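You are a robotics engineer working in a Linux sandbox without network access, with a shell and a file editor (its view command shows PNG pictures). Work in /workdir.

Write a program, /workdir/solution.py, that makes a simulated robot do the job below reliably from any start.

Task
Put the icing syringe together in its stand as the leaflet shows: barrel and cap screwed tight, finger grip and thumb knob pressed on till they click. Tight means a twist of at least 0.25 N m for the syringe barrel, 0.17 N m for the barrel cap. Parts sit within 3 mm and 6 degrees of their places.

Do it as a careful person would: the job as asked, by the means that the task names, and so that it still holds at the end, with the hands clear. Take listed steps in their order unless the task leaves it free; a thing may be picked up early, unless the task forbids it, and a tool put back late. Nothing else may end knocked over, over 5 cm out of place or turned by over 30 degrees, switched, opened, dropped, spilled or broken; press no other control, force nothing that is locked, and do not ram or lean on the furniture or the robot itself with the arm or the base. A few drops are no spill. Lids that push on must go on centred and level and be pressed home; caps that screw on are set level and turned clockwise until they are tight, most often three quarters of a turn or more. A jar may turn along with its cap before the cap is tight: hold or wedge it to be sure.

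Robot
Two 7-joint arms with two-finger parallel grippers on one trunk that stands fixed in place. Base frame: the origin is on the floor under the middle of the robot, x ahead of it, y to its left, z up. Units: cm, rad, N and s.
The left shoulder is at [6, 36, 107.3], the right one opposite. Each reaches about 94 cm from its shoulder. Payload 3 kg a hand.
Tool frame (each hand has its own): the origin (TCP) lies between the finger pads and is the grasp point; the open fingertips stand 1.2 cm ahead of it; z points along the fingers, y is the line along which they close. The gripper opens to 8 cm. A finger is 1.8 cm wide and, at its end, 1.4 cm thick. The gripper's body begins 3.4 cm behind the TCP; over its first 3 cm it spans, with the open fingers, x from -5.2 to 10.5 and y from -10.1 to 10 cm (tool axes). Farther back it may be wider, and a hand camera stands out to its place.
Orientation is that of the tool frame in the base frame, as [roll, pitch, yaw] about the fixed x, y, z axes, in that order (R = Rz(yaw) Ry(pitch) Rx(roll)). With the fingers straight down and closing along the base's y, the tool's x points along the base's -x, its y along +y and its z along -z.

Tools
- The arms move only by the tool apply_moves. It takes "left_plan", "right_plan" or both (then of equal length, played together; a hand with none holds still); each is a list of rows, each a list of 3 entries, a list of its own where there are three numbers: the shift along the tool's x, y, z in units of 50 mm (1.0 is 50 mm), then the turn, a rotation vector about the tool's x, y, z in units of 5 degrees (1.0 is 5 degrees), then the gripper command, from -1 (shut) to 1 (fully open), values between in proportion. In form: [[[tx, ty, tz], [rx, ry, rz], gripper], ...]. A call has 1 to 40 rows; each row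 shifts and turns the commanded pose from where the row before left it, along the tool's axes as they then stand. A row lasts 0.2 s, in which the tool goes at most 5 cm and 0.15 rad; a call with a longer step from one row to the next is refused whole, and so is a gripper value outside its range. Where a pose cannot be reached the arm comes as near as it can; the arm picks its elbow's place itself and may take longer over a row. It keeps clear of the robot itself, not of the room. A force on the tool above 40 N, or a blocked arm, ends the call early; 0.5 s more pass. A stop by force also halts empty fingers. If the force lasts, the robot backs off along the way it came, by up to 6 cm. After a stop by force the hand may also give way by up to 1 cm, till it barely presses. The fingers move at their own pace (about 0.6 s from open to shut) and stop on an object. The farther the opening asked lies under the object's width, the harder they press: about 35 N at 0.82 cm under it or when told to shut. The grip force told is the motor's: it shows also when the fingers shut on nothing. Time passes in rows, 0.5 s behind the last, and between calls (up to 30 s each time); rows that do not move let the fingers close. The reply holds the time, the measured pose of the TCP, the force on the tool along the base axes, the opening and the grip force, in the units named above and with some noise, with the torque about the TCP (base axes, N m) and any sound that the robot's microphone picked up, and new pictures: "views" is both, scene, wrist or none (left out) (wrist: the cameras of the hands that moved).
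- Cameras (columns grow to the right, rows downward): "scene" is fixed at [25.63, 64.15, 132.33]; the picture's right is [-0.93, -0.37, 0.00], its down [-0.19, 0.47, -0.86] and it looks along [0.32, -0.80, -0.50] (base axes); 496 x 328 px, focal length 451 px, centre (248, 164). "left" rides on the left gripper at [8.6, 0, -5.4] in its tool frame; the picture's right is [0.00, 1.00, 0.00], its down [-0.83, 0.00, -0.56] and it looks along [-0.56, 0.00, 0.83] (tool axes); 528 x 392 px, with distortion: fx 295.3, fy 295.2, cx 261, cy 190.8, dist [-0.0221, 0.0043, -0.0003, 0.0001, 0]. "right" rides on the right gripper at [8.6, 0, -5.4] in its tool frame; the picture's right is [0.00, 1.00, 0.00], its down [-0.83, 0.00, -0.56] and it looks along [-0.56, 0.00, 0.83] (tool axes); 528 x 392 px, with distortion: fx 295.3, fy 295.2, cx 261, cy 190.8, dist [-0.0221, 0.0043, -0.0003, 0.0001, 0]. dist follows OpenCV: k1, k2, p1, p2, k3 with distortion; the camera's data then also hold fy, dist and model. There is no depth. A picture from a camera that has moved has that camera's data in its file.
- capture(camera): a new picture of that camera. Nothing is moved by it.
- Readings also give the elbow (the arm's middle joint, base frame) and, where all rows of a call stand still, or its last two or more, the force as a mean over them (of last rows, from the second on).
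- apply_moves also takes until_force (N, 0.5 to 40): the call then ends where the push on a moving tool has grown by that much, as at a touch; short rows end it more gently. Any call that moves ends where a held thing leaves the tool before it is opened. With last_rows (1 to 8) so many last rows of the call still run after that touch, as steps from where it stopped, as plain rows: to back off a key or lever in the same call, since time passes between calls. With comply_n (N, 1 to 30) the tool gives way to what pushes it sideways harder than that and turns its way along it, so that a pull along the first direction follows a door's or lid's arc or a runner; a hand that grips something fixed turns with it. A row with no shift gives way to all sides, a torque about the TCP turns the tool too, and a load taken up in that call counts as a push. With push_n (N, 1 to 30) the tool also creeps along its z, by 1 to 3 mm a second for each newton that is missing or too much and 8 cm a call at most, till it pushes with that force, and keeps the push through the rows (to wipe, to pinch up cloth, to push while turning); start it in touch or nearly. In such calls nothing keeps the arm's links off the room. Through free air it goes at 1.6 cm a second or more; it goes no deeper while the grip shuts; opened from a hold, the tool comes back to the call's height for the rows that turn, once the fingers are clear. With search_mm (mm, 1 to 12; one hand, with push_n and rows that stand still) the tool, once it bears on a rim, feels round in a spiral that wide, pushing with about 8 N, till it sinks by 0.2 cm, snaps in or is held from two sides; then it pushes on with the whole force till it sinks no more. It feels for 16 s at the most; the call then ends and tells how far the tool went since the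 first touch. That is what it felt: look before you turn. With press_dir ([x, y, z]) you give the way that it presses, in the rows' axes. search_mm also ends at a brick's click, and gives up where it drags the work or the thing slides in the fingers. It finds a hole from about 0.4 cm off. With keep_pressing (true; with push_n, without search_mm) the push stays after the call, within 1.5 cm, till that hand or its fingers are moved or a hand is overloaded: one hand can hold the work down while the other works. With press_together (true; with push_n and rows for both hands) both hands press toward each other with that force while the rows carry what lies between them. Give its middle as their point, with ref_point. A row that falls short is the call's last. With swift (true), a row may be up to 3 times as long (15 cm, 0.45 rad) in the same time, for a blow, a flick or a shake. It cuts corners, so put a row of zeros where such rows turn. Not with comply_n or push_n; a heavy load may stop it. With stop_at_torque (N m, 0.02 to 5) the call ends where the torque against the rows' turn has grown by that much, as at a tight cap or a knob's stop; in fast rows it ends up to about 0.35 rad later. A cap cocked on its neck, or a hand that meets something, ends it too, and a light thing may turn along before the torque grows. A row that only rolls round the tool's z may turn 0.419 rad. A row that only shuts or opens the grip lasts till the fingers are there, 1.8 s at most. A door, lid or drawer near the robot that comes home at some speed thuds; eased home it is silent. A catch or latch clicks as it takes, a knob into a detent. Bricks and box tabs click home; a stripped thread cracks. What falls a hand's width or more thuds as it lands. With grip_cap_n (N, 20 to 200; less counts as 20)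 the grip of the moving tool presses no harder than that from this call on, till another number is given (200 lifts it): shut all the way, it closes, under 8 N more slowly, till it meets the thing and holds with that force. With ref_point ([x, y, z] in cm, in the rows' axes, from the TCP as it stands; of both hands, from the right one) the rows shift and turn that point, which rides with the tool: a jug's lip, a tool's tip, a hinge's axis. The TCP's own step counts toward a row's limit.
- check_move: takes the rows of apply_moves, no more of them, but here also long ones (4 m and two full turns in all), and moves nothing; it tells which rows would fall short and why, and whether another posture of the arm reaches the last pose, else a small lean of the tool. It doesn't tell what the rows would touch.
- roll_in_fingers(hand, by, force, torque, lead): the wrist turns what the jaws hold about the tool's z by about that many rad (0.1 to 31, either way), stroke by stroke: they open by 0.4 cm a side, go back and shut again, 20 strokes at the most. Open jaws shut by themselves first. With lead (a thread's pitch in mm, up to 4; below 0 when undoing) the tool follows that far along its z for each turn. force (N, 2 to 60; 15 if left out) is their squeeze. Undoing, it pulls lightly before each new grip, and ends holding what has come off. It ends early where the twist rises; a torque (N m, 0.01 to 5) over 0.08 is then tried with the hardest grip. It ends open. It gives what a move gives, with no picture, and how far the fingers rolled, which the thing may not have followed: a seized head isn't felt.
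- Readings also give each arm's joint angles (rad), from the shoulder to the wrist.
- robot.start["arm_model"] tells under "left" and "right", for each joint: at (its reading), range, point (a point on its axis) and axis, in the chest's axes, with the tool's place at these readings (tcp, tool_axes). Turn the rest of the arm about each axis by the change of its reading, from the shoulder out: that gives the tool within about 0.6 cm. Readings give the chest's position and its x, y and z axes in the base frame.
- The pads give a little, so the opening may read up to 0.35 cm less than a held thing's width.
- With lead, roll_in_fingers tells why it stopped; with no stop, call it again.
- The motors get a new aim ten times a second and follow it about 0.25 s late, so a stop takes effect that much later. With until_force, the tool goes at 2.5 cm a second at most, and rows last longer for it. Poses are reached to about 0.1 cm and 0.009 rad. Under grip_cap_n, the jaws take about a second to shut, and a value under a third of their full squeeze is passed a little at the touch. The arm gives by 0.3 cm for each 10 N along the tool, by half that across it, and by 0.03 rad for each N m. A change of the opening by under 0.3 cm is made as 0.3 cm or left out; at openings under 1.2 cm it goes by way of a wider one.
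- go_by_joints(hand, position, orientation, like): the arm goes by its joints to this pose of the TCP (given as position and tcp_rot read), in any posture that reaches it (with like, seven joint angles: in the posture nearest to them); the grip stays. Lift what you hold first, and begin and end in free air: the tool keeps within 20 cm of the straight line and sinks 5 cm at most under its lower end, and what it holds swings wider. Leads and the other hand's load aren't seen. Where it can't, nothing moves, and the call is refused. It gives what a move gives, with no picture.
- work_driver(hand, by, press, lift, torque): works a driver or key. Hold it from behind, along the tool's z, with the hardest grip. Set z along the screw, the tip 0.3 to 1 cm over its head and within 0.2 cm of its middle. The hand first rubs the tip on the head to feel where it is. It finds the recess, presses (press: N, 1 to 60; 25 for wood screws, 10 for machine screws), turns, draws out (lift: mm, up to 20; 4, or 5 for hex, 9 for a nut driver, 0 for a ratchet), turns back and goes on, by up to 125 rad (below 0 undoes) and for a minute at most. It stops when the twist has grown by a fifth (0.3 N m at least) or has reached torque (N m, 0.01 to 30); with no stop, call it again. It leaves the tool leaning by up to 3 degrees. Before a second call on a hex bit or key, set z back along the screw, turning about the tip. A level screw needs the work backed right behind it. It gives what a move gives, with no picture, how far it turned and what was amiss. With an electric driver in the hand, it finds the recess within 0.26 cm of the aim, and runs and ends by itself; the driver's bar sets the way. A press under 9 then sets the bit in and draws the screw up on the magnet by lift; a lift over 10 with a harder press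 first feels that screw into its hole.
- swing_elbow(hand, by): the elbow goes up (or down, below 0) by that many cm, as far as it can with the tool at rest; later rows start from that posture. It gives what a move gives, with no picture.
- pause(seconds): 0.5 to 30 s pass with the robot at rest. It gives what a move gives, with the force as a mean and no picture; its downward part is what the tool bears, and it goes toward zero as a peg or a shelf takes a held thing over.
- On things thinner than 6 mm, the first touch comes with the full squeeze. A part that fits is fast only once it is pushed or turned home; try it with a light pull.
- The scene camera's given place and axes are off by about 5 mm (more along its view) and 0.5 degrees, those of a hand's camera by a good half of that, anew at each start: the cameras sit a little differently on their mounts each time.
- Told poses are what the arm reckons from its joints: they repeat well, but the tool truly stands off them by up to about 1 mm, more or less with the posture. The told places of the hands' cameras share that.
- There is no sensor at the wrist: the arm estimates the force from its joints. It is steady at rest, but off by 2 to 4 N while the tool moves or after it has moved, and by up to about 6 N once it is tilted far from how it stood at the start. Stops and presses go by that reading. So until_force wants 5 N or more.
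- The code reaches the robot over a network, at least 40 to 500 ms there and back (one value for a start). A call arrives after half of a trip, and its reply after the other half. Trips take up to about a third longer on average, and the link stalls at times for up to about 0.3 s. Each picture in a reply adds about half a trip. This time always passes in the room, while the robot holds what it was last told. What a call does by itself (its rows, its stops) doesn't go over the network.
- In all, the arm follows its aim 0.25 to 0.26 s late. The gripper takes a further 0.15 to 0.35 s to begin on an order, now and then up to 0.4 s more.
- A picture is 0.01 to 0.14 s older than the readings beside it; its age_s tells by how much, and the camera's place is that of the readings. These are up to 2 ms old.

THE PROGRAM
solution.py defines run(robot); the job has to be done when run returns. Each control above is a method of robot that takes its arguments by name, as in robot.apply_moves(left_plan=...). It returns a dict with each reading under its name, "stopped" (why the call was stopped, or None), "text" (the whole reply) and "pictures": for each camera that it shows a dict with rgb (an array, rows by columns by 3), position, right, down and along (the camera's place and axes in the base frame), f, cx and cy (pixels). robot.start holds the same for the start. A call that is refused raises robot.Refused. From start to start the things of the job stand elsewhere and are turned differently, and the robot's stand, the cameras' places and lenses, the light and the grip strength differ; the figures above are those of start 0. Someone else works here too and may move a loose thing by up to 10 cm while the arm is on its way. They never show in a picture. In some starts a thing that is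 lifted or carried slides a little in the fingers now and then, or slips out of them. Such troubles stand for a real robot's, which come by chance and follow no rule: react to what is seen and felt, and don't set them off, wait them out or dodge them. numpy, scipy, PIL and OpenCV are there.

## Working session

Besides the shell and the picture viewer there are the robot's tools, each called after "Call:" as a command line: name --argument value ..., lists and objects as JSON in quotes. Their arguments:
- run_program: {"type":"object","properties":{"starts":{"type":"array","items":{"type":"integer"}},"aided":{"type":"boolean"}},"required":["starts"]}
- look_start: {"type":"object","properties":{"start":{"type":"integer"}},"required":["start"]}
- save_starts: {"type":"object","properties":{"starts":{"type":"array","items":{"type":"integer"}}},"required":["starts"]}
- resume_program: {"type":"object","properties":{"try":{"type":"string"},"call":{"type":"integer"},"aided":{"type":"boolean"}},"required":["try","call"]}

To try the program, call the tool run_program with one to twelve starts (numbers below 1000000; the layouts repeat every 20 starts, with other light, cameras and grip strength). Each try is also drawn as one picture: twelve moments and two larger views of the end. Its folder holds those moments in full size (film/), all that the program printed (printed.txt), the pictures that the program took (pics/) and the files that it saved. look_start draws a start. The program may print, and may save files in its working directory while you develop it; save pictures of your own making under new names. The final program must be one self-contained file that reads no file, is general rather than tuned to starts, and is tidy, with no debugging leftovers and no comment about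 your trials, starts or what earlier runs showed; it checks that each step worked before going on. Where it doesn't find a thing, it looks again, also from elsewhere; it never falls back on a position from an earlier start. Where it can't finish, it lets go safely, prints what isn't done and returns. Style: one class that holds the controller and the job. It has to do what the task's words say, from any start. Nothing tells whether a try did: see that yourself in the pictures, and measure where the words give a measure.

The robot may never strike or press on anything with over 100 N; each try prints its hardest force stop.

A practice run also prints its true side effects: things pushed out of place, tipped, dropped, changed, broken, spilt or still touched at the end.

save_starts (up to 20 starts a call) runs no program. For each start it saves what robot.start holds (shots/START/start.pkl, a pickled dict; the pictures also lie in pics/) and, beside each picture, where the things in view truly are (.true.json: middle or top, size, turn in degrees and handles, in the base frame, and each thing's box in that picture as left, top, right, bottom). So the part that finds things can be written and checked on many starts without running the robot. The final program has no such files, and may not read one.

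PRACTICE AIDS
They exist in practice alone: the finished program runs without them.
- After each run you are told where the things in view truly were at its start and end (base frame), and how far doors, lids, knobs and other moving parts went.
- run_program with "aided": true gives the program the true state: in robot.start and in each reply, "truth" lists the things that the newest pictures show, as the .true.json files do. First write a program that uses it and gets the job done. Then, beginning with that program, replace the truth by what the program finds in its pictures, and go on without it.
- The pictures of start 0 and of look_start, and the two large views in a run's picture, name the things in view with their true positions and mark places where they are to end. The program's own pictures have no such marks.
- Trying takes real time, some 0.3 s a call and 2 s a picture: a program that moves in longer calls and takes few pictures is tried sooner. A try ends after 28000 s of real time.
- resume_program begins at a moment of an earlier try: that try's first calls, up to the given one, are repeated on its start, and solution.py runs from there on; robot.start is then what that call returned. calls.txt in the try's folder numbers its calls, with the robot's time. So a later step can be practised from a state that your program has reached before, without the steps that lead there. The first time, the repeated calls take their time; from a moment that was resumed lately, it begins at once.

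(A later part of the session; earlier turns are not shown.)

```bash
cd /workdir; cat dev/wrap.py; cat tools/ed.py; cat tools/worlds.py; cat src/1_geometry.py
```

```text
# ======== development only: logging ========
import time as _time, pickle as _pickle, traceback as _tb, sys as _sys
_log=open('log.txt','w'); _depth=[0]; _rec=open('replies.pkl','wb')
_NAME={'stand':'syringe stand','ring':'nozzle ring','nozzle':'star nozzle','seal':'silicone seal','barrel':'syringe barrel','plunger':'syringe plunger','cap':'barrel cap','grip':'finger grip','knob':'thumb knob','holder':'nozzle holder'}
def _p(*a): print(' '*_depth[0]+' '.join(str(x) for x in a),file=_log,flush=True)
def _r(v,n=2): return np.round(np.array(v,float),n).tolist()
class _Robot:
    def __init__(s,r): s.r=r; s.start=r.start; s.Refused=r.Refused; s.truth={}; s.n=0; s.pics=0; s.t=0; s.keep(r.start)
    def keep(s,rep):
        for t in rep.get('truth') or []: s.truth[t['name']]=t
        s.t=rep.get('time',s.t)
        _pickle.dump({k:({c:{a:b for a,b in p.items() if a!='rgb'} for c,p in v.items()} if k=='pictures' else v) for k,v in rep.items()},_rec); _rec.flush()
    def __getattr__(s,name):
        def call(**k):
            s.n+=1
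            try: rep=getattr(s.r,name)(**k)
            except s.Refused as e: _p('REFUSED',name,e); _pickle.dump(str(e),_rec); raise
            s.keep(rep)
            if name=='capture': s.pics+=1; _p('#%d picture %d'%(s.n,s.pics))
            elif name=='check_move':
                if 'fall short' in rep['text']: _p('#%d check'%s.n,rep['text'][rep['text'].find('('):][:120].replace('\n',' '))
            elif name=='apply_moves':
                h='left' if 'left_plan' in k else 'right'; o={a:b for a,b in k.items() if 'plan' not in a and a!='press_dir'}
                heard=[l for l in rep['text'].split('\n') if l.startswith('heard') or 'search' in l.lower()]
                if o or rep['stopped'] or heard: _p('#%d t%.0f'%(s.n,rep['time']),o,rep[h+'_position'],'F',rep[h+'_wrist_force'],'op',rep[h+'_opening'],rep[h+'_gripper_force'],(rep['stopped'] or '').replace('the force on the tool changed by as much as was asked; the commanded pose now li','touch~').split('~')[0][:120],heard or '')
            return rep
        return call
def _desc(job,t):
    o='%s at %s tilt %.1f yaw %.1f m %.2f sh %.2f'%(t.name,_r(middle_of(t)),angle(t.pose[:3,2],Z),heading(t.pose[:3,0]),t.match,t.shown)
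    tr=job.robot.truth.get(_NAME.get(t.name))
    if tr: o+=' | true %s t%d y%d'%(tr['centre'],tr['tilt'],tr['yaw'])
    return o
def _wrap(name):
    f=getattr(SyringeJob,name)
    def g(job,*a,**k):
        args=[x for x in a if isinstance(x,(str,int,float))]; t0=_time.process_time()
        loud=name in('survey','mount','pick','insert','set_down','screw_barrel','screw_cap','tighten_cap','find','draw_back','press_with_tips','confirm','reach_over','inspect')
        if loud: _p('>',name,*args,'t%.0f cpu%.0f #%d'%(job.robot.t,t0,job.robot.n),job.hand); _depth[0]+=1
        old=job.load.hold if job.load else None
        try: out=f(job,*a,**k)
        except Exception as e:
            if not getattr(e,'told',0):
                e.told=1; _p('!!',name,repr(e))
                if not isinstance(e,RuntimeError): _p(_tb.format_exc())
            raise
        finally:
            if loud: _depth[0]-=1
        dt='(%.1fs)'%(_time.process_time()-t0)
        if name in('track','search'): _p(name,out,_desc(job,job.things[a[0]]) if a[0] in job.things else a[0],dt)
        elif name=='plan_shove': _p('shove',out.hand,_r(out.shift),'drags',out.drags,'op',out.opening,'cost %.1f'%out.cost,dt)
        elif name=='plan_grasp' and out: _p('plan',out.hand,'kind',out.kind,'slant %.0f'%out.slant,'op %.1f'%out.opening,'cost %.1f'%out.cost,'rest',out.rest,dt)
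        elif name=='check_hold':
            d=job.load.hold@np.linalg.inv(old); m=SHAPES[job.load.name].middle
            _p('hold change',_r(apply(job.load.hold,m)-apply(old,m)),_r(np.degrees(log(d[:3,:3])),1),'m0 %.2f max %.2f'%(_last[-20],max(_last[-20:])),_desc(job,make_thing(job.load.name,job.tool()@job.load.hold)))
        elif name=='is_home':
            if a[0].name in job.carried and 'stand' in job.things: _p('is_home',out,_r(difference(a[0],job.seat_pose(a[0].name,0))[0]),_desc(job,a[0]))
        elif name in('twist','rod_tip','height_over_seat'): _p(name,_r(out),job.turned if name=='twist' else '')
        elif name=='survey':
            for h,c in job.cameras.items(): _p(h,_r(c.mount[:3,3]),_r(np.degrees(log(c.mount[:3,:3]))))
        elif name=='assemble':
            tr=job.robot.truth.get(_NAME[a[0]]); _p('mounted',a[0],tr and (tr['centre'],tr['tilt'],tr['foot_top_z']))
        return out
    setattr(SyringeJob,name,g)
_last=[]; _fit=fit
def fit(things,*a,**k):
    _fit(things,*a,**k); _last.append(things[0].match)
for _n in [n for n in vars(SyringeJob) if n[0]!='_' and callable(getattr(SyringeJob,n))]: _wrap(_n)
_run=run
def run(robot):
    r=_Robot(robot)
    try: _run(r)
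    except Exception as e: print('CRASH',repr(e)); _p('CRASH',_tb.format_exc())
    _p('END t%.0f cpu%.0f pics %d'%(r.t,_time.process_time(),r.pics))
G,V,F,A,J,W=['/workdir/'+x for x in('src/1_geometry.py','src/2_vision.py','src/3_finding.py','src/4_arm.py','src/5_job.py','dev/wrap.py')]
def sub(f,a,b,n=1):
    s=open(f).read(); assert s.count(a)>=1,(f,a); assert n==0 or s.count(a)==1,('many',f,a); open(f,'w').write(s.replace(a,b))
def between(f,a,b,new):
    s=open(f).read(); i=s.index(a); j=s.index(b,i+1); open(f,'w').write(s[:i]+new+s[j:])
import sys,time,pickle,glob; sys.path[:0]=['/workdir/tools']
exec(''.join(open(f).read() for f in sorted(glob.glob('/workdir/src/[1-9]_*.py'))))
from data import *
def views_of(S,cams):
    out=[]
    for s in S:
        h=s['cam']; rd=s['rd']; out.append(make_view(s['pic'],cams[h],rd[h+'_opening'],frame(rd[h+'_position'],Rotation.from_euler('xyz',rd[h+'_tcp_rot']).as_matrix())))
    return out
def world(s,fresh=False):
    st=pickle.load(open('/workdir/shots/%d/start.pkl'%s,'rb')); job=SyringeJob(Record(start=st)); f='/tmp/world%d.pkl'%s
    job.now=dict(st)
    for h,a in job.arms.items():
        q=np.array([st[h+'_joint angles']]); g=pointing_down((34,59*a.side,108),-55*a.side,15); s0,s1=stance(a,job.tool(h)),stance(a,g)
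        q=postures(a,q[0],s0,s1[None])[0]
        job.now[h+'_joint angles']=q[0].tolist(); job.now[h+'_position']=g[:3,3].tolist(); job.now[h+'_tcp_rot']=Rotation.from_matrix(g[:3,:3]).as_euler('xyz').tolist()
    import os
    if os.path.exists(f) and not fresh:
        th,lf,job.table,job.backdrop=pickle.load(open(f,'rb')); job.things={n:make_thing(n,p) for n,p in th.items()}; job.leaflets=[make_thing('leaflet',p) for p in lf]; return job
    S=shots(s); A=views_of(S,job.cameras); job.cameras['right'].wood=wood_chroma(A[2:5]); job.cameras['left'].wood=wood_chroma(A[8:11]); V=A[2:5]+A[8:11]
    job.map_room(V)
    for n in('stand','ring','cap','knob'): job.search(n,V,0.2)
    fit(list(job.things.values()),A[2:],job.leaflets,(5,4,3,2,1.5,1,.8),list(job.cameras.values()))
    job.things={'stand':job.things['stand']}
    for n in ('ring', 'cap', 'knob', 'barrel', 'plunger', 'grip', 'nozzle', 'seal'): job.search(n,V)
    if s==0: job.things['plunger']=make_thing('plunger',frame((*alltruth(S)['syringe plunger']['centre'][:2],74)))
    job.map_room(V)
    pickle.dump(({n:t.pose for n,t in job.things.items()},[t.pose for t in job.leaflets],job.table,job.backdrop),open(f,'wb')); return job
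if __name__=='__main__':
  for s in map(int,sys.argv[1:]):
    job=world(s); o=''; t0=time.time()
    for n in PARTS:
        try:
            g=job.plan_grasp(n); o+='%s %s%d/%d%s %.1f%s  '%(n[:4],g.hand[0],g.kind,g.slant,'' if abs(g.opening-g.width-1.2)<.01 else 'T',g.cost,'' if g.rest is None else ' R%d'%g.rest)
        except (RuntimeError,KeyError,AttributeError) as e: o+=n+' FAIL %r  '%e
        job.things.pop(n,None); job.note_seated(n,0)
    print(s,'%.0fs'%(time.time()-t0),o,flush=True)
"""Puts the icing syringe together in its stand.

The hand cameras find the parts by colour and measure them by fitting shape models to their edges. Grasps and paths
are chosen against a height map of the table. Each step is checked by height, force, sound and picture, and is done
again where it failed. Units: cm, N, N m; angles in degrees unless they come from the robot.
"""
from functools import lru_cache
from itertools import product
from types import SimpleNamespace as Record

import cv2
import numpy as np
from scipy.spatial.transform import Rotation

cv2.setNumThreads(1)

TABLE = 74.0
X, Y, Z = np.eye(3)


# ---------------------------------------------------------------- frames

def unit(v):
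    return v / np.maximum(np.linalg.norm(v, axis=-1, keepdims=True), 1e-9)


def turn(axis, degrees):
    """Rotation matrix (or matrices) about a unit axis."""
    return Rotation.from_rotvec(np.multiply.outer(np.radians(degrees), axis)).as_matrix()


def exp(vector):
    return Rotation.from_rotvec(vector).as_matrix()


def log(matrix):
    return Rotation.from_matrix(matrix).as_rotvec()


def frame(position=(0, 0, 0), axes=np.eye(3)):
    """Pose matrix (or matrices) from a position and axes."""
    position, axes = np.asarray(position, float), np.asarray(axes)
    pose = np.tile(np.eye(4), np.broadcast_shapes(position.shape[:-1], axes.shape[:-2]) + (1, 1))
    pose[..., :3, :3], pose[..., :3, 3] = axes, position
    return pose


def apply(pose, points):
    return points @ pose[:3, :3].T + pose[:3, 3]


def square(columns):
    """The rotation matrix nearest to three rounded axes."""
    u, _, v = np.linalg.svd(np.array(columns, float).T)
    return u @ v


def angle(a, b):
    return np.degrees(np.arccos(np.clip(np.dot(unit(a), unit(b)), -1, 1)))


def heading(v):
    return np.degrees(np.arctan2(v[1], v[0]))


def wrap(degrees, period=360):
    return (degrees + period / 2) % period - period / 2


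def aligned(pose, like, period):
    """The pose of a thing that looks the same after each period (0: after any turn), turned nearest to another."""
    spin = heading(like[:3, 0] @ pose[:3, :3])
    return pose @ frame(axes=turn(Z, period * round(spin / period) if period else spin))


def ramp(value, low, high):
    return np.clip((value - low) / (high - low), 0, 1)


# ---------------------------------------------------------------- shapes
# A solid is a grid of vertices, closed both ways: a row for each corner of its profile, a column for each step round.

def lathe(profile, place=np.eye(4), steps=36):
    """Solid of revolution from (radius, height) corners; a third entry makes that corner a hexagon."""
    a = np.arange(steps) * 2 * np.pi / steps
    hexagon, circle = 1 / np.cos((a + np.pi / 6) % (np.pi / 3) - np.pi / 6), 2 / (1 + np.cos(np.pi / steps))
    radii = [max(r, 1e-3) * (hexagon if flats else circle) for r, _, *flats in profile]
    return apply(place, np.array([np.c_[r * np.cos(a), r * np.sin(a), np.full(steps, corner[1])]
                                  for r, corner in zip(radii, profile)]))


def prism(corners, x0, x1, pieces=1):
    """Solid with a cross-section of (y, z) corners, drawn out along x."""
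    corners = np.array(corners, float)
    loop = np.concatenate([np.linspace(a, b, pieces, endpoint=False) for a, b in zip(corners, np.roll(corners, -1, 0))])
    hub = loop.mean(0) + 1e-3 * (loop - loop.mean(0))
    rows = [(x0, hub)] + [(x, loop) for x in np.linspace(x0, x1, pieces + 1)] + [(x1, hub)]
    return np.array([np.c_[np.full(len(loop), x), section] for x, section in rows])


def block(x0, x1, y0, y1, z0, z1):
    return prism([(y0, z0), (y1, z0), (y1, z1), (y0, z1)], x0, x1)


def faces(solids):
    return np.concatenate([np.stack([v, np.roll(v, -1, 1), np.roll(v, (-1, -1), (0, 1)), np.roll(v, -1, 0)], 2)
                           .reshape(-1, 4, 3) for v in solids])


def skin(solids, gap):
    """Points on the surface, about gap apart."""
    points = []
    for a, b, c, d in faces(solids):
        s, t = (np.linspace(0, 1, int(max(np.linalg.norm(p), np.linalg.norm(q)) / gap) + 2)[:, None]
                for p, q in ((b - a, c - d), (d - a, c - b)))
        points.append(((a + s * (b - a))[:, None] * (1 - t) + (d + s * (c - d))[:, None] * t).reshape(-1, 3))
    points = np.concatenate(points)
    return points[np.unique(np.round(points / gap * 1.3).astype(int), axis=0, return_index=True)[1]]


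def shape(solids, gap=0.45):
    """What the picture fit needs of a thing: faces, and points along its edges with the two normals there."""
    starts, ends, normals = [], [], []
    for v in solids:
        right, up = np.roll(v, -1, 1), np.roll(v, -1, 0)
        normal = unit(np.cross(np.roll(right, -1, 0) - v, up - right))
        for end, beside in ((right, np.roll(normal, 1, 0)), (up, np.roll(normal, 1, 1))):
            edge = (np.linalg.norm(end - v, axis=-1) > 0.06) & ((normal * beside).sum(-1) < 0.9999)
            starts.append(v[edge]), ends.append(end[edge]), normals.append(np.stack([normal, beside], 2)[edge])
    starts, ends, normals = map(np.concatenate, (starts, ends, normals))
    count = np.ceil(np.linalg.norm(ends - starts, axis=1) / gap).astype(int)
    edge = np.repeat(np.arange(len(count)), count)
    along = ((ends - starts) / count[:, None])[edge]
    at = starts[edge] + along * (np.concatenate([np.arange(n) for n in count]) + 0.5)[:, None]
    surface = skin(solids, 0.225)
    middle = (surface.min(0) + surface.max(0)) / 2
    return Record(solids=solids, faces=faces(solids), at=at, along=along, normals=normals[edge],
                  sharp=normals[edge].prod(1).sum(1) < 0.87, skin=surface, middle=middle,
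                  radius=np.linalg.norm(surface - middle, axis=1).max())


def hand_solids(opening):
    """The hand in the tool frame: two fingers, body, box, camera, its stalk, and the wrist."""
    finger = np.array([(0, 1.2), (0, -0.6), (1, -2.2), (1, -3.4), (2.7, -3.4), (2.7, -2.2), (1.45, 0), (1.45, 1.2)])
    finger = finger + (opening / 2, 0)
    return [prism(finger, -0.95, 0.95), prism(finger[::-1] * (-1, 1), -0.95, 0.95),
            block(-2.2, 2.2, -10.2, 10.2, -15, -3.4), block(-5.3, -2.2, -1.7, 1.7, -8, -4.2),
            block(7.3, 10.8, -1.5, 1.5, -8.2, -4.4), block(2.2, 9, -1.5, 1.5, -11, -7),
            lathe([(0, -28), (6, -28), (6, -15), (4.6, -11), (0, -11)], steps=12)]


HEX = True
HOLDER_PEG, PEG_HEIGHT = 3.6, 4.1  # how far the seal's peg is from the holder's middle; how high the seal lies on it
SOLIDS = {
    'stand': [lathe([(0, 0), (5.8, 0), (5.8, 0.85), (5.55, 1.15), (0, 1.15)]),
              lathe([(1.4, 5), (3.7, 5), (3.7, 6.5), (2.75, 6.5, HEX), (2.55, 6.3, HEX), (2.55, 5.6, HEX),
                     (1.4, 5.6)])],
    'ring': [lathe([(1.05, 0), (2.5, 0, HEX), (2.5, 2.1, HEX), (2.2, 2.1), (2.05, 1.95), (2.05, 0.33), (1.05, 0.33)])],
    'nozzle': [lathe([(0, 0), (0.5, 0), (0.96, 3), (1.95, 3), (1.95, 3.2), (1.04, 3.2), (1.04, 5.65), (0.8, 5.65),
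                      (0.8, 2.5), (0, 2.5)])],
    'seal': [lathe([(1.23, 0.02), (1.95, 0.02), (1.95, 0.58), (1.23, 0.58)])],
    'barrel': [lathe([(1.72, 0), (1.97, 0), (1.97, 1), (1.89, 1.3), (1.89, 8.7), (1.97, 9), (1.97, 10), (1.72, 10)])],
    'plunger': [lathe([(0, 0), (1.6, 0), (1.6, 1.7), (0.5, 1.7), (0.5, 12.45), (0.35, 12.45), (0.35, 13.45),
                       (0, 13.45)])],
    'cap': [lathe([(2.05, 0), (2.5, 0), (2.5, 1.58), (1, 1.58), (1, 2.75), (0.57, 2.75), (0.57, 1.2), (2.05, 1.2)])],
    'grip': [lathe([(1.04, 0), (1.5, 0), (1.5, 1.15), (1.04, 1.15)])] +
            [lathe([(1.03, -0.4), (1.31, -0.4), (1.31, 0.4), (1.03, 0.4)], frame((x, 0, 1.32), turn(X, 90)), 24)
             for x in (-2.62, 2.62)],
    'knob': [lathe([(0.37, 0), (1.4, 0), (1.4, 1.45), (0.7, 1.72), (0, 1.8), (0, 1), (0.37, 1)])],
    'rod': [lathe([(0, -3), (0.5, -3), (0.5, -1), (0.35, -1), (0.35, 0), (0, 0)])],
    'holder': [block(-6.5, 6.5, -3, 3, 0, 3.6),
               lathe([(1.2, 3.6), (1.25, 3.6), (1.25, 3.61), (1.2, 3.61)], frame(HOLDER_PEG * X)),
               lathe([(0, 3.6), (1.5, 3.6), (1.5, 4.1), (1.1, 4.1), (1.1, 4.4), (0, 4.4)], frame(-HOLDER_PEG * X))],
    'leaflet': [prism([(-7.25, 0), (7.25, 0), (7.25, 28.7)], -21, 21, 10)],
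}
```

```bash
cd /workdir; grep -n "mount grip" runs/039_start84/log.txt | head -3; awk '/FLIP grip/{f=1} f' runs/039_start84/log.txt | grep -v "picture\|^ *#.*check\|draw_back\|reach_for" | cut -c1-190 | head -150
```

```text
525:> mount grip t1314 cpu156 #807 right
561:> mount grip t1397 cpu165 #858 right
612:> mount grip t1612 cpu200 #956 left
FLIP grip
> pick grip t1144 cpu135 #698 left
 plan right kind 0 slant 15 op 4.2 cost 0.5 rest 103 (4.0s)
 track True grip at [52.58, -17.64, 75.46] tilt 0.0 yaw 20.5 m 0.74 sh 1.00 | true [52.6, -17.6, 75.3] t0 y-159 (0.1s)
 #709 t1167 {'until_force': 7} [52.37, -17.7, 75.88] F [2.3, -0.1, 0.4] op 4.19 0.0  
 #710 t1169 {'grip_cap_n': 200} [52.39, -17.73, 75.89] F [1.6, 0.2, 0.0] op 2.86 43.1  
> set_down t1170 cpu139 #711 right
 hold change [0.0, 0.0, 0.0] [0.0, -0.0, 0.0] m0 0.49 max 0.49 grip at [58.97, -11.93, 82.84] tilt 102.9 yaw 79.7 m 1.00 sh 0.00 | true [59.0, -11.8, 82.8] t103 y-101
 #719 t1182 {'until_force': 5} [58.95, -12.42, 79.45] F [1.2, -2.5, 0.4] op 2.86 42.8  
FLIPPED grip [60.6, -15.2, 75.1] 127
> find grip t1188 cpu140 #724 right
 search True grip at [60.53, -15.29, 75.29] tilt 126.6 yaw -59.7 m 0.72 sh 1.00 | true [60.6, -15.2, 75.1] t127 y-60 (2.9s)
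> pick grip t1198 cpu143 #733 right
 > inspect grip t1198 cpu143 #733 right
  search True grip at [60.57, -15.28, 75.16] tilt 126.2 yaw -59.9 m 0.73 sh 1.00 | true [60.6, -15.2, 75.1] t127 y-60 (2.6s)
 shove right [-4.21, -2.48, 0.0] drags False op 0 cost 0.4 (0.2s)
 track True grip at [60.59, -15.31, 75.18] tilt 126.9 yaw -59.8 m 0.66 sh 1.00 | true [60.6, -15.2, 75.1] t127 y-60 (0.0s)
 #751 t1228 {'until_force': 7} [64.26, -12.63, 75.96] F [-0.4, -1.0, 1.3] op 0.0 33.2  
 #752 t1232 {'until_force': 12} [60.0, -15.11, 75.99] F [2.8, 0.1, 3.3] op 0.0 33.5  
 > inspect grip t1234 cpu146 #754 right
  search True grip at [58.43, -16.81, 75.55] tilt 92.1 yaw -68.9 m 0.74 sh 1.00 | true [58.5, -16.8, 75.4] t90 y-69 (3.0s)
 shove right [3.49, 1.31, 0.0] drags False op 0 cost 0.6 (0.2s)
 track True grip at [58.4, -16.79, 75.48] tilt 89.6 yaw -69.2 m 0.71 sh 1.00 | true [58.5, -16.8, 75.4] t90 y-69 (0.1s)
 #771 t1261 {'until_force': 7} [55.49, -17.65, 76.92] F [0.1, 0.6, 1.7] op 0.0 33.3  
 #772 t1264 {'until_force': 12} [59.11, -16.25, 76.9] F [-0.6, -0.9, -0.1] op 0.0 34.0  
 > inspect grip t1266 cpu150 #774 right
  search True grip at [60.75, -16.0, 75.41] tilt 0.0 yaw 105.3 m 0.78 sh 1.00 | true [60.8, -16.0, 75.3] t0 y-75 (1.7s)
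 plan right kind 0 slant 30 op 4.2 cost 0.5 rest 103 (3.6s)
 track True grip at [60.77, -16.0, 75.45] tilt 0.0 yaw 105.4 m 0.76 sh 1.00 | true [60.8, -16.0, 75.3] t0 y-75 (0.1s)
 #792 t1296 {'until_force': 7} [60.68, -15.59, 75.7] F [0.6, 1.7, 0.3] op 4.21 0.1  
 #793 t1297 {'grip_cap_n': 200} [60.7, -15.62, 75.72] F [0.6, 1.7, 0.5] op 2.86 42.8  
> set_down t1299 cpu156 #794 right
 hold change [0.0, 0.0, 0.0] [0.0, -0.0, 0.0] m0 0.54 max 0.54 grip at [58.99, -12.09, 80.87] tilt 102.7 yaw -100.0 m 1.00 sh 0.00 | true [59.0, -12.0, 80.9] t102 y79
 #802 t1309 {'until_force': 5} [58.99, -12.39, 78.07] F [1.8, -2.1, 0.6] op 2.86 42.6 stopped in row 4 (right hand): touch 
FLIPPED grip [58.4, -16.0, 75.3] 180
FLIP END
> mount grip t1314 cpu156 #807 right
 > find grip t1314 cpu156 #807 right
  search True grip at [58.34, -15.98, 75.42] tilt 180.0 yaw 79.9 m 0.78 sh 1.00 | true [58.4, -16.0, 75.3] t180 y80 (1.6s)
 is_home False [-3.31, -25.15, -17.2] grip at [58.34, -15.98, 75.42] tilt 180.0 yaw 79.9 m 0.78 sh 1.00 | true [58.4, -16.0, 75.3] t180 y80
 > pick grip t1324 cpu158 #816 right
  plan right kind 0 slant 150 op 4.2 cost 0.3 rest 90 (3.2s)
  track True grip at [58.31, -16.01, 75.39] tilt 180.0 yaw 79.9 m 0.64 sh 1.00 | true [58.4, -16.0, 75.3] t180 y80 (0.1s)
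  #825 t1343 {'until_force': 7} [58.26, -16.4, 76.65] F [1.7, -0.3, 0.9] op 4.16 0.1  
  #826 t1344 {'grip_cap_n': 200} [58.27, -16.43, 76.64] F [1.7, -0.3, 1.0] op 2.89 43.1  
 > set_down t1345 cpu161 #827 right
  hold change [0.0, 0.0, 0.0] [0.0, -0.0, 0.0] m0 0.59 max 0.61 grip at [59.01, -12.08, 80.95] tilt 90.2 yaw -95.8 m 1.00 sh 0.00 | true [59.0, -12.1, 80.9] t90 y-109
  #835 t1357 {'until_force': 5} [59.59, -13.07, 78.42] F [0.3, 0.1, 2.5] op 2.89 42.8 stopped in row 4 (right hand): touch 
 is_home False [-2.65, -21.17, -14.68] grip at [59.0, -12.0, 77.94] tilt 90.0 yaw 91.1 m 1.00 sh 0.00 | true [60.6, -14.9, 75.3] t0 y120
 > pick grip t1360 cpu162 #837 right
  plan right kind 0 slant 30 op 4.2 cost 2.8 rest 0 (0.9s)
  search True grip at [60.64, -14.9, 75.32] tilt 0.0 yaw 119.8 m 0.84 sh 1.00 | true [60.6, -14.9, 75.3] t0 y120 (1.6s)
  track False grip at [60.64, -14.9, 75.32] tilt 0.0 yaw 119.8 m 0.84 sh 1.00 | true [60.6, -14.9, 75.3] t0 y120 (1.6s)
  plan right kind 0 slant 0 op 4.2 cost 0.0 rest None (0.1s)
  track True grip at [60.61, -14.93, 75.46] tilt 0.0 yaw 120.1 m 0.77 sh 1.00 | true [60.6, -14.9, 75.3] t0 y120 (0.1s)
  #852 t1388 {'until_force': 7} [60.51, -14.94, 75.81] F [0.7, 0.3, 1.1] op 4.21 0.1  
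  #853 t1390 {'grip_cap_n': 200} [60.49, -14.9, 75.84] F [0.8, 0.3, 1.1] op 2.86 43.1  
 > insert grip t1391 cpu165 #854 right
  #856 t1394 {} [61.28, 1.85, 96.47] F [0.1, -0.9, 0.9] op 0.0 32.1 stopped in row 8 (right hand): the held thing left the tool; the commanded pose is now the measured one ['heard: thud']
  !! send RuntimeError('the grip slipped out of the fingers')
> mount grip t1397 cpu165 #858 right
 > find grip t1397 cpu165 #858 right
  search True grip at [67.3, -0.89, 75.26] tilt 127.2 yaw 68.8 m 0.75 sh 1.00 | true [67.4, -0.9, 75.1] t127 y69 (16.1s)
 is_home False [5.65, -10.06, -17.36] grip at [67.3, -0.89, 75.26] tilt 127.2 yaw 68.8 m 0.75 sh 1.00 | true [67.4, -0.9, 75.1] t127 y69
 > pick grip t1411 cpu181 #867 right
  > inspect grip t1411 cpu181 #867 right
   search True grip at [67.36, -0.93, 75.24] tilt 127.6 yaw -111.0 m 0.73 sh 1.00 | true [67.4, -0.9, 75.1] t127 y69 (4.6s)
  shove left [-4.72, -6.46, 0.0] drags True op 0 cost 7.0 (0.8s)
  track True grip at [67.43, -0.83, 75.05] tilt 127.2 yaw -110.8 m 0.74 sh 1.00 | true [67.4, -0.9, 75.1] t127 y69 (0.1s)
  #888 t1470 {'until_force': 7} [67.49, -0.41, 79.13] F [-0.5, 0.2, 1.3] op 0.0 33.4  
  #889 t1471 {'until_force': 5} [67.47, -0.42, 78.53] F [-1.2, 1.5, 5.5] op 0.0 32.9  
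  #890 t1475 {'push_n': 5} [62.72, -6.79, 76.75] F [-0.5, 0.8, 1.1] op 0.0 33.3  
  > inspect grip t1476 cpu187 #891 left
   search True grip at [67.33, -0.96, 75.23] tilt 127.2 yaw 69.0 m 0.71 sh 1.00 | true [67.4, -0.9, 75.1] t127 y69 (2.9s)
  shove left [-9.06, -7.27, 0.0] drags False op 8 cost 4.0 (0.5s)
  track True grip at [67.41, -0.83, 75.05] tilt 127.4 yaw 69.2 m 0.64 sh 1.00 | true [67.4, -0.9, 75.1] t127 y69 (0.1s)
  #914 t1524 {'until_force': 7} [70.03, -2.26, 76.75] F [0.3, 0.5, 1.5] op 7.99 0.1  
  #915 t1532 {'until_force': 12} [61.05, -9.47, 76.75] F [1.0, -0.4, 1.1] op 7.99 0.1  
  > inspect grip t1535 cpu191 #917 left
   search True grip at [62.69, -3.56, 75.55] tilt 91.0 yaw -160.1 m 0.74 sh 1.00 | true [62.7, -3.5, 75.4] t90 y20 (3.4s)
  shove right [-8.68, -3.2, 0.0] drags False op 0 cost 4.5 (0.2s)
  track True grip at [62.74, -3.52, 75.56] tilt 90.7 yaw -159.8 m 0.75 sh 1.00 | true [62.7, -3.5, 75.4] t90 y20 (0.1s)
  #937 t1570 {'until_force': 7} [68.62, -1.05, 77.82] F [1.4, -0.9, 1.7] op 0.0 33.8  
  #938 t1576 {'until_force': 12} [60.0, -4.19, 77.9] F [1.9, -0.6, 0.0] op 0.0 33.1  
  > inspect grip t1578 cpu196 #940 right
   search True grip at [55.17, -3.68, 75.61] tilt 91.3 yaw -26.8 m 0.77 sh 1.00 | true [55.2, -3.6, 75.4] t90 y-27 (3.4s)
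  shove left [5.34, -2.65, 0.0] drags False op 0 cost 3.5 (0.2s)
  !! cheapest RuntimeError('there is no room for the hand')
> mount grip t1612 cpu200 #956 left
 is_home False [-6.48, -12.85, -17.01] grip at [55.17, -3.68, 75.61] tilt 91.3 yaw -26.8 m 0.77 sh 1.00 | true [55.2, -3.6, 75.4] t90 y-27
 > pick grip t1612 cpu200 #956 left
  > inspect grip t1612 cpu200 #956 left
   !! travel RuntimeError('there is no clear way for the arm')
> mount grip t1631 cpu200 #971 right
 is_home False [-6.48, -12.85, -17.01] grip at [55.17, -3.68, 75.61] tilt 91.3 yaw -26.8 m 0.77 sh 1.00 | true [55.2, -3.6, 75.4] t90 y-27
 > pick grip t1631 cpu200 #971 right
  > inspect grip t1631 cpu200 #971 right
   search True grip at [55.16, -3.66, 75.51] tilt 90.9 yaw -26.7 m 0.77 sh 1.00 | true [55.2, -3.6, 75.4] t90 y-27 (3.4s)
  shove right [5.42, -2.7, 0.0] drags False op 0 cost 3.7 (0.2s)
  track True grip at [55.13, -3.68, 75.54] tilt 90.6 yaw -26.6 m 0.76 sh 1.00 | true [55.2, -3.6, 75.4] t90 y-27 (0.1s)
  #988 t1659 {'until_force': 7} [49.29, -1.16, 77.55] F [0.3, 0.5, 1.3] op 0.0 30.7  
  #989 t1663 {'until_force': 12} [54.76, -3.94, 77.59] F [-1.9, 1.4, 3.5] op 0.0 31.0  
  > inspect grip t1666 cpu204 #991 right
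   search True grip at [56.43, -3.72, 75.53] tilt 90.9 yaw 141.0 m 0.77 sh 1.00 | true [56.4, -3.7, 75.4] t90 y-39 (3.3s)
  shove right [8.69, -3.82, 0.0] drags False op 0 cost 4.0 (0.2s)
  track True grip at [56.39, -3.7, 75.49] tilt 90.5 yaw 141.1 m 0.78 sh 1.00 | true [56.4, -3.7, 75.4] t90 y-39 (0.1s)
  #1009 t1692 {'until_force': 7} [50.83, -1.86, 77.29] F [0.7, -0.7, 1.6] op 0.0 33.3  
  #1010 t1699 {'until_force': 12} [59.71, -5.69, 77.23] F [0.1, 0.0, 1.5] op 0.0 32.9  
  > inspect grip t1701 cpu209 #1012 right
   search True grip at [57.32, -4.52, 75.2] tilt 127.0 yaw 142.7 m 0.78 sh 1.00 | true [57.3, -4.5, 75.1] t127 y-37 (3.0s)
  shove right [-1.6, -3.98, 0.0] drags False op 0 cost 2.5 (0.3s)
  track True grip at [57.28, -4.49, 75.21] tilt 127.2 yaw 143.0 m 0.67 sh 1.00 | true [57.3, -4.5, 75.1] t127 y-37 (0.1s)
  #1030 t1735 {'until_force': 7} [58.55, -1.2, 76.6] F [1.1, -0.1, 1.6] op 0.0 33.6  
  #1031 t1738 {'until_force': 12} [57.0, -5.09, 76.78] F [1.1, 4.2, 5.2] op 0.0 33.3  
  > inspect grip t1741 cpu213 #1033 right
   search True grip at [56.17, -7.09, 75.18] tilt 126.5 yaw 147.4 m 0.75 sh 1.00 | true [56.2, -7.0, 75.1] t127 y-33 (3.0s)
  shove right [-0.22, -4.18, 0.0] drags False op 0 cost 1.7 (0.2s)
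  track True grip at [56.15, -7.05, 75.17] tilt 127.0 yaw 147.6 m 0.73 sh 1.00 | true [56.2, -7.0, 75.1] t127 y-33 (0.1s)
  #1051 t1772 {'until_force': 7} [56.6, -3.43, 77.47] F [0.3, 0.3, 1.0] op 0.0 33.2  
  #1052 t1775 {'until_force': 12} [56.46, -7.59, 77.41] F [0.5, 1.7, 1.0] op 0.0 33.4  
  !! pick RuntimeError('the grip stays in a tight spot')
> mount grip t1781 cpu216 #1056 right
 is_home False [-5.58, -19.3, -17.45] grip at [56.07, -10.13, 75.17] tilt 127.0 yaw 147.6 m 0.73 sh 1.00 | true [55.7, -9.2, 75.1] t127 y-41
 > pick grip t1781 cpu216 #1056 right
  > inspect grip t1781 cpu216 #1056 right
   search True grip at [55.67, -9.29, 75.28] tilt 127.2 yaw -40.9 m 0.74 sh 1.00 | true [55.7, -9.2, 75.1] t127 y-41 (3.0s)
  shove right [-2.17, -4.66, 0.0] drags False op 0 cost 2.2 (0.2s)
  track True grip at [55.67, -9.3, 75.13] tilt 127.2 yaw -40.7 m 0.76 sh 1.00 | true [55.7, -9.2, 75.1] t127 y-41 (0.1s)
  #1075 t1816 {'until_force': 7} [58.38, -4.62, 77.23] F [0.6, -0.7, 0.8] op 0.0 23.4  
  #1076 t1820 {'until_force': 12} [56.24, -9.19, 77.17] F [1.6, -0.3, 0.4] op 0.0 23.4  
  > inspect grip t1823 cpu220 #1078 right
   search True grip at [54.69, -10.51, 75.19] tilt 127.2 yaw -41.3 m 0.75 sh 1.00 | true [54.7, -10.4, 75.1] t127 y-41 (2.8s)
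  shove right [-0.72, -3.69, 0.0] drags False op 0 cost 2.8 (0.2s)
  track True grip at [54.69, -10.48, 75.13] tilt 127.4 yaw -41.2 m 0.76 sh 1.00 | true [54.7, -10.4, 75.1] t127 y-41 (0.1s)
  #1095 t1851 {'until_force': 7} [56.48, -5.96, 76.97] F [0.9, -1.5, 1.4] op 0.0 33.5  
  #1096 t1854 {'until_force': 12} [55.82, -9.63, 77.05] F [0.5, 0.9, 1.8] op 0.0 33.6  
  > inspect grip t1856 cpu223 #1098 right
   search True grip at [54.54, -11.21, 75.25] tilt 127.2 yaw -40.5 m 0.77 sh 1.00 | true [54.6, -11.2, 75.1] t127 y-40 (3.1s)
  shove right [-1.8, -3.81, 0.0] drags False op 0 cost 2.9 (0.2s)
  track True grip at [54.55, -11.17, 75.17] tilt 127.1 yaw -40.6 m 0.77 sh 1.00 | true [54.6, -11.2, 75.1] t127 y-40 (0.1s)
  #1117 t1885 {'until_force': 7} [57.08, -8.63, 76.73] F [0.0, 0.3, 1.3] op 0.0 32.4  
  #1118 t1888 {'until_force': 12} [55.26, -12.32, 76.9] F [1.0, 3.8, 5.0] op 0.0 32.3  
  > inspect grip t1891 cpu227 #1120 right
   search True grip at [53.26, -13.46, 75.2] tilt 127.2 yaw 132.7 m 0.78 sh 1.00 | true [53.3, -13.4, 75.1] t127 y-47 (3.0s)
  shove right [-3.39, -3.22, 0.0] drags False op 0 cost 1.9 (0.2s)
  track True grip at [53.27, -13.46, 75.12] tilt 127.1 yaw 132.9 m 0.77 sh 1.00 | true [53.3, -13.4, 75.1] t127 y-47 (0.1s)
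  #1137 t1917 {'until_force': 7} [56.68, -9.87, 77.04] F [0.3, -0.6, 1.6] op 0.0 33.6  
  #1138 t1920 {'until_force': 12} [53.33, -13.06, 77.07] F [1.0, 0.4, 1.3] op 0.0 33.3  
  !! pick RuntimeError('the grip stays in a tight spot')
> mount grip t1926 cpu231 #1142 right
```

```bash
cd /workdir; cat src/3_finding.py
```

```text
# ---------------------------------------------------------------- finding things

SCALE_LINES = 2.5 + 1.1 * np.arange(6)
SHAPES = {name: shape(solids, 1.2 if name == 'leaflet' else 0.45) for name, solids in SOLIDS.items()}
# For each thing: its colour, the turn after which it looks the same, and the tilts at which it can rest.
LOOKS = {
    'stand': ('pale', 60, (0,)), 'ring': ('red', 60, (0, 180, 90)), 'cap': ('red', 0, (0, 180, 142, 90)),
    'knob': ('red', 0, (0, 180, 90)), 'seal': ('blue', 0, (0,)), 'barrel': ('pale', 0, (90, 0)),
    'plunger': ('pale', 0, (0, 95)), 'grip': ('pale', 180, (0, 82, 180)), 'nozzle': ('pale', 0, (0, 64, 113, 180)),
}
# In the fingers the clear barrel is near enough for its scale lines to show.
HELD_SHAPES = {**SHAPES, 'barrel': shape(SOLIDS['barrel'] + [
    lathe([(1.8, z - 0.04), (1.91, z - 0.04), (1.91, z + 0.04), (1.8, z + 0.04)]) for z in SCALE_LINES])}
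# How far a thing may be off from where it is thought to be: three shifts and three turns.
PINNED = (1, 1, 0.001, 0.001, 0.001, 20)
RESTING = (1, 1, 0.05, 0.05, 0.05, 20)
TUMBLED = (1, 1, 0.3, 6, 6, 20)
ADRIFT = (1, 1, 1, 15, 15, 15)
GRIPPED = (0.2, 0.02, 0.2, 0.3, 3, 0.3)


def make_thing(name, pose, slack=RESTING, model=None):
    return Record(name=name, shape=model or SHAPES[name], pose=pose, slack=slack, match=1, shown=0)


def middle_of(thing):
    return apply(thing.pose, thing.shape.middle)


def lies(thing):
    return abs(thing.pose[2, 2]) < 0.5


def upended(thing):
    """A thing's pose with its two ends changed over."""
    return thing.pose @ frame(2 * thing.shape.middle[2] * Z, turn(X, 180))


def difference(thing, pose):
    """How far a thing's middle has shifted from where it is in this pose, and by how many degrees it has turned."""
    swing = np.linalg.norm(log(pose[:3, :3].T @ thing.pose[:3, :3]))
    return middle_of(thing) - apply(pose, thing.shape.middle), np.degrees(swing)


def rested(thing, slack):
    """A thing set exactly on the table, at the nearest of the tilts at which it can rest."""
    axis, model = thing.pose[:3, 2], thing.shape
    error = min((tilt - angle(axis, Z) for tilt in LOOKS[thing.name][2]), key=abs)
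    axes = turn(unit(np.cross(Z, axis)), error) @ thing.pose[:3, :3]
    position = (*(middle_of(thing) - axes @ model.middle)[:2], TABLE - (model.skin @ axes[2]).min())
    return altered(thing, pose=frame(position, axes), slack=slack)


def lookalikes(colour, known):
    """The faces of those known things that may show this colour; of the stand, the foot counts as pale only."""
    alike = ['leaflet', 'stand'] + [name for name, looks in LOOKS.items() if looks[0] == colour]
    first_solid = {'stand': 0 if colour == 'pale' else 1}
    return [apply(t.pose, faces(t.shape.solids[first_solid.get(t.name, 0):])) for t in known if t.name in alike]


def peaks(score, count, apart):
    """Cells of the highest scores, at least apart (cm) from each other."""
    score = score.copy()
    for _ in range(count):
        cell = np.unravel_index(score.argmax(), score.shape)
        yield cell
        score[np.linalg.norm(CELLS - CELLS[cell], axis=-1) < apart] = -9


def best_of(scores):
    scores = np.array(scores)
    return scores.max(0), scores.argmax(0)


def ranked(guesses, views, known, shown):
    """Fits the likelier guesses to the views and returns them, the best first. A guess's score runs from 0 to 1, and is
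    less where less than this share of it is shown."""
    guesses = sorted(guesses, key=lambda guess: -guess.weight * guess.match)
    for count, spreads in ((24, (4, 2.5)), (4, (3, 2, 1.5, 1, 0.8))):
        for guess in guesses[:count]:
            fit([guess], views, known, spreads)
            guess.score = guess.match * guess.weight * ramp(guess.shown, shown - 0.4, shown)
        guesses = sorted(guesses[:24], key=lambda guess: -guess.score)
    return guesses


def search_table(name, views, known, table, grounds, model):
    """The likely poses of a thing that rests on the table, apart from the known things; the best first."""
    colour, period, rests = LOOKS[name]
    layer, guesses = colour_layers(views, colour, lookalikes(colour, known)), []
    for ground, tilt in product(grounds, rests):
        upright = tilt % 180 == 0
        for yaws in [range(0, period or 1, 15)] if upright else np.arange(0, 360, 15).reshape(4, -1):
            poses = []
            for yaw in yaws:
                axes = turn(Z, yaw) @ turn(X, tilt) @ turn(Z, 30 * (period == 60))
                poses.append(frame((*(-axes @ model.middle)[:2], ground - (model.skin @ axes[2]).min()), axes))
            fill, which = best_of([colour_match(layer, apply(pose, model.skin[::3]), ground) for pose in poses])
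            fill[~table] = 0
            spins = (0, 20, 40) if period == 60 and upright else (0,)
            for cell, spin in product(peaks(fill, 5 if upright else 2, 3), spins):
                if fill[cell] > max(0.2, 0.5 * fill.max()):
                    pose = frame((*CELLS[cell], TABLE)) @ poses[which[cell]] @ frame(axes=turn(Z, spin))
                    guess = make_thing(name, pose, RESTING if tilt % 90 == 0 else TUMBLED, model)
                    guess.weight = np.sqrt(fill[cell]) * (1 if tilt == rests[0] else 0.9)
                    guesses.append(guess)
    return ranked(guesses, views, known, 0.75)


def search_stand(name, views, known, seat, reach):
    """The likeliest pose of a part that is on the stand: in its seat, or caught up to reach above it, maybe askew."""
    colour, period, _ = LOOKS[name]
    images, model, guesses = [colour_map(view, colour) for view in views], SHAPES[name], []
    leans = [np.eye(3)] + [turn(turn(Z, yaw)[0], tilt) for tilt in (12, 28) for yaw in range(0, 360, 60)]
    for lift, lean, spin in product(np.arange(0, reach, 0.5), leans, range(0, period or 1, 20)):
        pose = seat @ frame(model.middle + lift * Z, lean @ turn(Z, spin)) @ frame(-model.middle)
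        guesses.append(make_thing(name, pose, TUMBLED))
    for guess in guesses:
        points = apply(guess.pose, model.skin[::len(model.skin) // 60])
        shares = np.concatenate([sample(image, project(view, points)[None])[0][in_sight(points, view, known)]
                                 for view, image in zip(views, images)])
        guess.weight = 0.9 * np.sqrt(shares.sum() / max(len(shares), 8))
        fit([guess], views, known, ())
    return ranked(guesses, views, known, 0.5)[0]


def colour_patches(thing, views, known, chance):
    """For the views that show a thing best: the map of its colour, some such pixels round it, and the px per cm."""
    middle, colour, patches = middle_of(thing), LOOKS[thing.name][0], []
    points, screens = apply(thing.pose, thing.shape.skin[::20]), lookalikes(colour, known)
    for view in sorted(views, key=lambda view: -in_sight(points, view, known).mean())[:4]:
        image, scale = colour_map(view, colour), view.focus[0] / np.linalg.norm(middle - view.pose[:3, 3])
        pixels = np.argwhere(image * open_pixels(view, screens) > 0.5)[:, ::-1]
        pixels = pixels[np.linalg.norm(pixels - project(view, middle), axis=1) < (thing.shape.radius + 1.2) * scale]
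        if len(pixels) > 20:
            pixels = np.float32(chance.permutation(pixels)[:30])
            patches.append(Record(view=view, image=image, pixels=pixels, scale=scale))
    return patches


def coverage(clouds, patches):
    """For each cloud of points: how far it keeps within the patches of colour, and fills them."""
    cover = np.zeros(len(clouds))
    for patch in patches:
        pixels = np.float32(project(patch.view, clouds))
        gaps = np.sqrt([((pixels - pixel) ** 2).sum(-1).min(1) for pixel in patch.pixels]) / patch.scale
        cover += sample(patch.image, pixels).mean(1) * ramp(-gaps, -0.7, -0.3).mean(0) / len(patches)
    return cover


def search_round(thing, views, known):
    """The likeliest pose near a doubtful one, at any tilt: a dropped part may lean on its neighbours.
    Random poses are varied till they cover the thing's colour in the pictures, and the best are fitted to the edges."""
    model, chance = thing.shape, np.random.default_rng(0)
    points = np.float32(chance.permutation(model.skin)[:120] - model.middle)
    patches = colour_patches(thing, views, known, chance)
    middles, axes = np.tile(middle_of(thing) + 0.5 * Z, (1200, 1)), Rotation.random(1200, chance).as_matrix()
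    rounds = (1, 0.8, 0, 60), (20, 0.4, 0.25, 40), (20, 0.25, 0.15, 30), (20, 0.15, 0.08, 24)
    for copies, shift, swing, kept in rounds:
        middles, axes = middles.repeat(copies, 0), axes.repeat(copies, 0)
        middles, axes = chance.normal(middles, shift), exp(chance.normal(0, swing, middles.shape)) @ axes
        middles[:, 2] = np.maximum(middles[:, 2], TABLE - (axes[:, 2] @ points.T).min(1))
        cover = coverage(points @ axes.swapaxes(1, 2) + middles[:, None], patches)
        best = np.arange(0, len(cover), copies) + cover.reshape(-1, copies).argmax(1)
        best = best[np.argsort(-cover[best])[:kept]]
        middles, axes, cover = middles[best], axes[best], cover[best]
    guesses = [make_thing(thing.name, pose, ADRIFT, model) for pose in frame(middles, axes) @ frame(-model.middle)]
    for guess, share in zip(guesses, cover):
        guess.weight = 0.85 * np.sqrt(share)
    return ranked(guesses, views, known, 0.5)[0]


def wood_cells(views, height=0):
    """For each cell: whether a view shows bare wood through it at this height, and whether any shows it at all."""
    layers = [colour_layers([view], 'wood', ())(height) for view in views]
    return np.max([share for share, _ in layers], 0), np.max([count for _, count in layers], 0) > 0.9


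def table_top(wood):
    """The cells of the table: the hull of the largest stretch of wood."""
    _, labels, sizes, _ = cv2.connectedComponentsWithStats(cv2.erode((wood > 0.7).astype(np.uint8), np.ones((3, 3))))
    stretch = (labels == 1 + sizes[1:, cv2.CC_STAT_AREA].argmax()).astype(np.uint8)
    return cv2.fillConvexPoly(stretch, cv2.convexHull(cv2.findNonZero(stretch)), 1) > 0


def find_leaflets(views, wood, seen):
    """The leaflets that stand in a row at the back of the table: no wood under them, wood before and beside them."""
    offsets = np.stack(np.meshgrid(*[np.arange(-52, 53) * CELL] * 2, indexing='ij'), -1)
    yaws, evidence, scores = np.arange(-114, -65, 2), np.float32((2 * wood - 1) * seen), []
    for yaw in yaws:
        along, back = np.moveaxis(offsets @ turn(Z, yaw)[:2, :2], -1, 0)
        inside = np.float32((abs(along) < 20.8) & (back > -7) & (back < 5))
        border = (abs(along) < 24) & (back > -9.25) & ((back < -5.25) | (abs(along) > 18) & (back < 0))
        contrast = cv2.filter2D(evidence, -1, border * (1 - 2 * inside), borderType=cv2.BORDER_CONSTANT)
        scores.append((contrast - cv2.filter2D(wood, -1, inside, borderType=cv2.BORDER_CONSTANT)) / border.sum())
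    score, which = best_of(scores)
    score[abs(CELLS[..., 0] - CELLS[next(peaks(score, 1, 0))][0]) > 8] = 0
    slack = (0.5, 0.5, 0.02, 0.1, 0.1, 2)
    leaflets = [make_thing('leaflet', frame((*CELLS[cell], TABLE), turn(Z, yaws[which[cell]])), slack)
                for cell in peaks(score, 2, 42) if score[cell] > 0.1]
    if leaflets:
        outlines = [altered(v, smooth=np.uint8(np.dstack([200 * colour_map(v, 'wood')] * 3)), grain=15) for v in views]
        fit(leaflets, outlines, spreads=(8, 6, 4, 3, 2, 1.5, 1))
    return leaflets


def find_holder(seal, views, known):
    """The wooden block on whose peg the seal lies."""
    poses = frame((*seal.pose[:2, 3], TABLE), turn(Z, range(0, 360, 10))) @ frame(HOLDER_PEG * X)
    trials = [make_thing('holder', pose, (0.3, 0.3, 0.04, 0.3, 0.3, 5)) for pose in poses]
    for trial in trials:
        fit([trial], views, known, (3, 1.5))
    return max(trials, key=lambda trial: trial.match)


def slid_home(barrel, views, known):
    """The best fit of a lying barrel, whose threaded ends match the model at several places along its axis."""
    trials = [altered(barrel, pose=barrel.pose @ frame(shift * Z)) for shift in (0, -0.3, 0.3, -0.6, 0.6)]
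    for trial in trials:
        fit([trial], views, known, (2, 1.5, 1, 0.8))
    return max(trials, key=lambda trial: trial.match)


def barrel_upside(barrel, views, known):
    """Above 0 where the barrel's model has its top at the right end: the red scale lies nearer to the top."""
    heights, screens, vote = np.arange(1.4, 8.61, 0.05), [apply(t.pose, t.shape.faces) for t in known], 0
    lines = np.cos(2 * np.pi * (heights - SCALE_LINES[0]) / 1.1) * (abs(heights - SCALE_LINES.mean()) < 3.3)
    for view in views:
        facing = heading(apply(np.linalg.inv(barrel.pose), view.pose[:3, 3]))
        wall = 1.9 * (turn(Z, facing + np.arange(-40, 41, 5)) @ X)[:, None] + np.outer(heights, Z)
        pixels = project(view, apply(barrel.pose, wall))
        if sample(open_pixels(view, screens), pixels).mean() > 0.95:
            profile = sample(chroma(view)[..., 0], pixels).mean(0)
            vote += (profile - cv2.blur(profile[None], (22, 1))[0]) @ (lines - lines[::-1])
    return vote


def knob_upside(knob, views, known):
    """Above 0 where the knob's model has its top at the right end: the other end shows a dark hole."""
    circles, vote = np.multiply.outer((0.1, 0.25, 0.7), turn(Z, range(0, 360, 30)) @ X), 0
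    for view, end in product(views, (-1, 1)):
        points = apply(knob.pose, circles + (1 + end) * knob.shape.middle)
        facing = end * unit(view.pose[:3, 3] - points[0, 0]) @ knob.pose[:3, 2]
        if facing > 0.4 and in_sight(points[2], view, known).all():
            light = sample(chroma(view)[..., 2], project(view, points))
            vote -= end * facing * (min(np.median(light[2]) - np.percentile(light[:2], 20), 0.6) - 0.2)
    return vote
```

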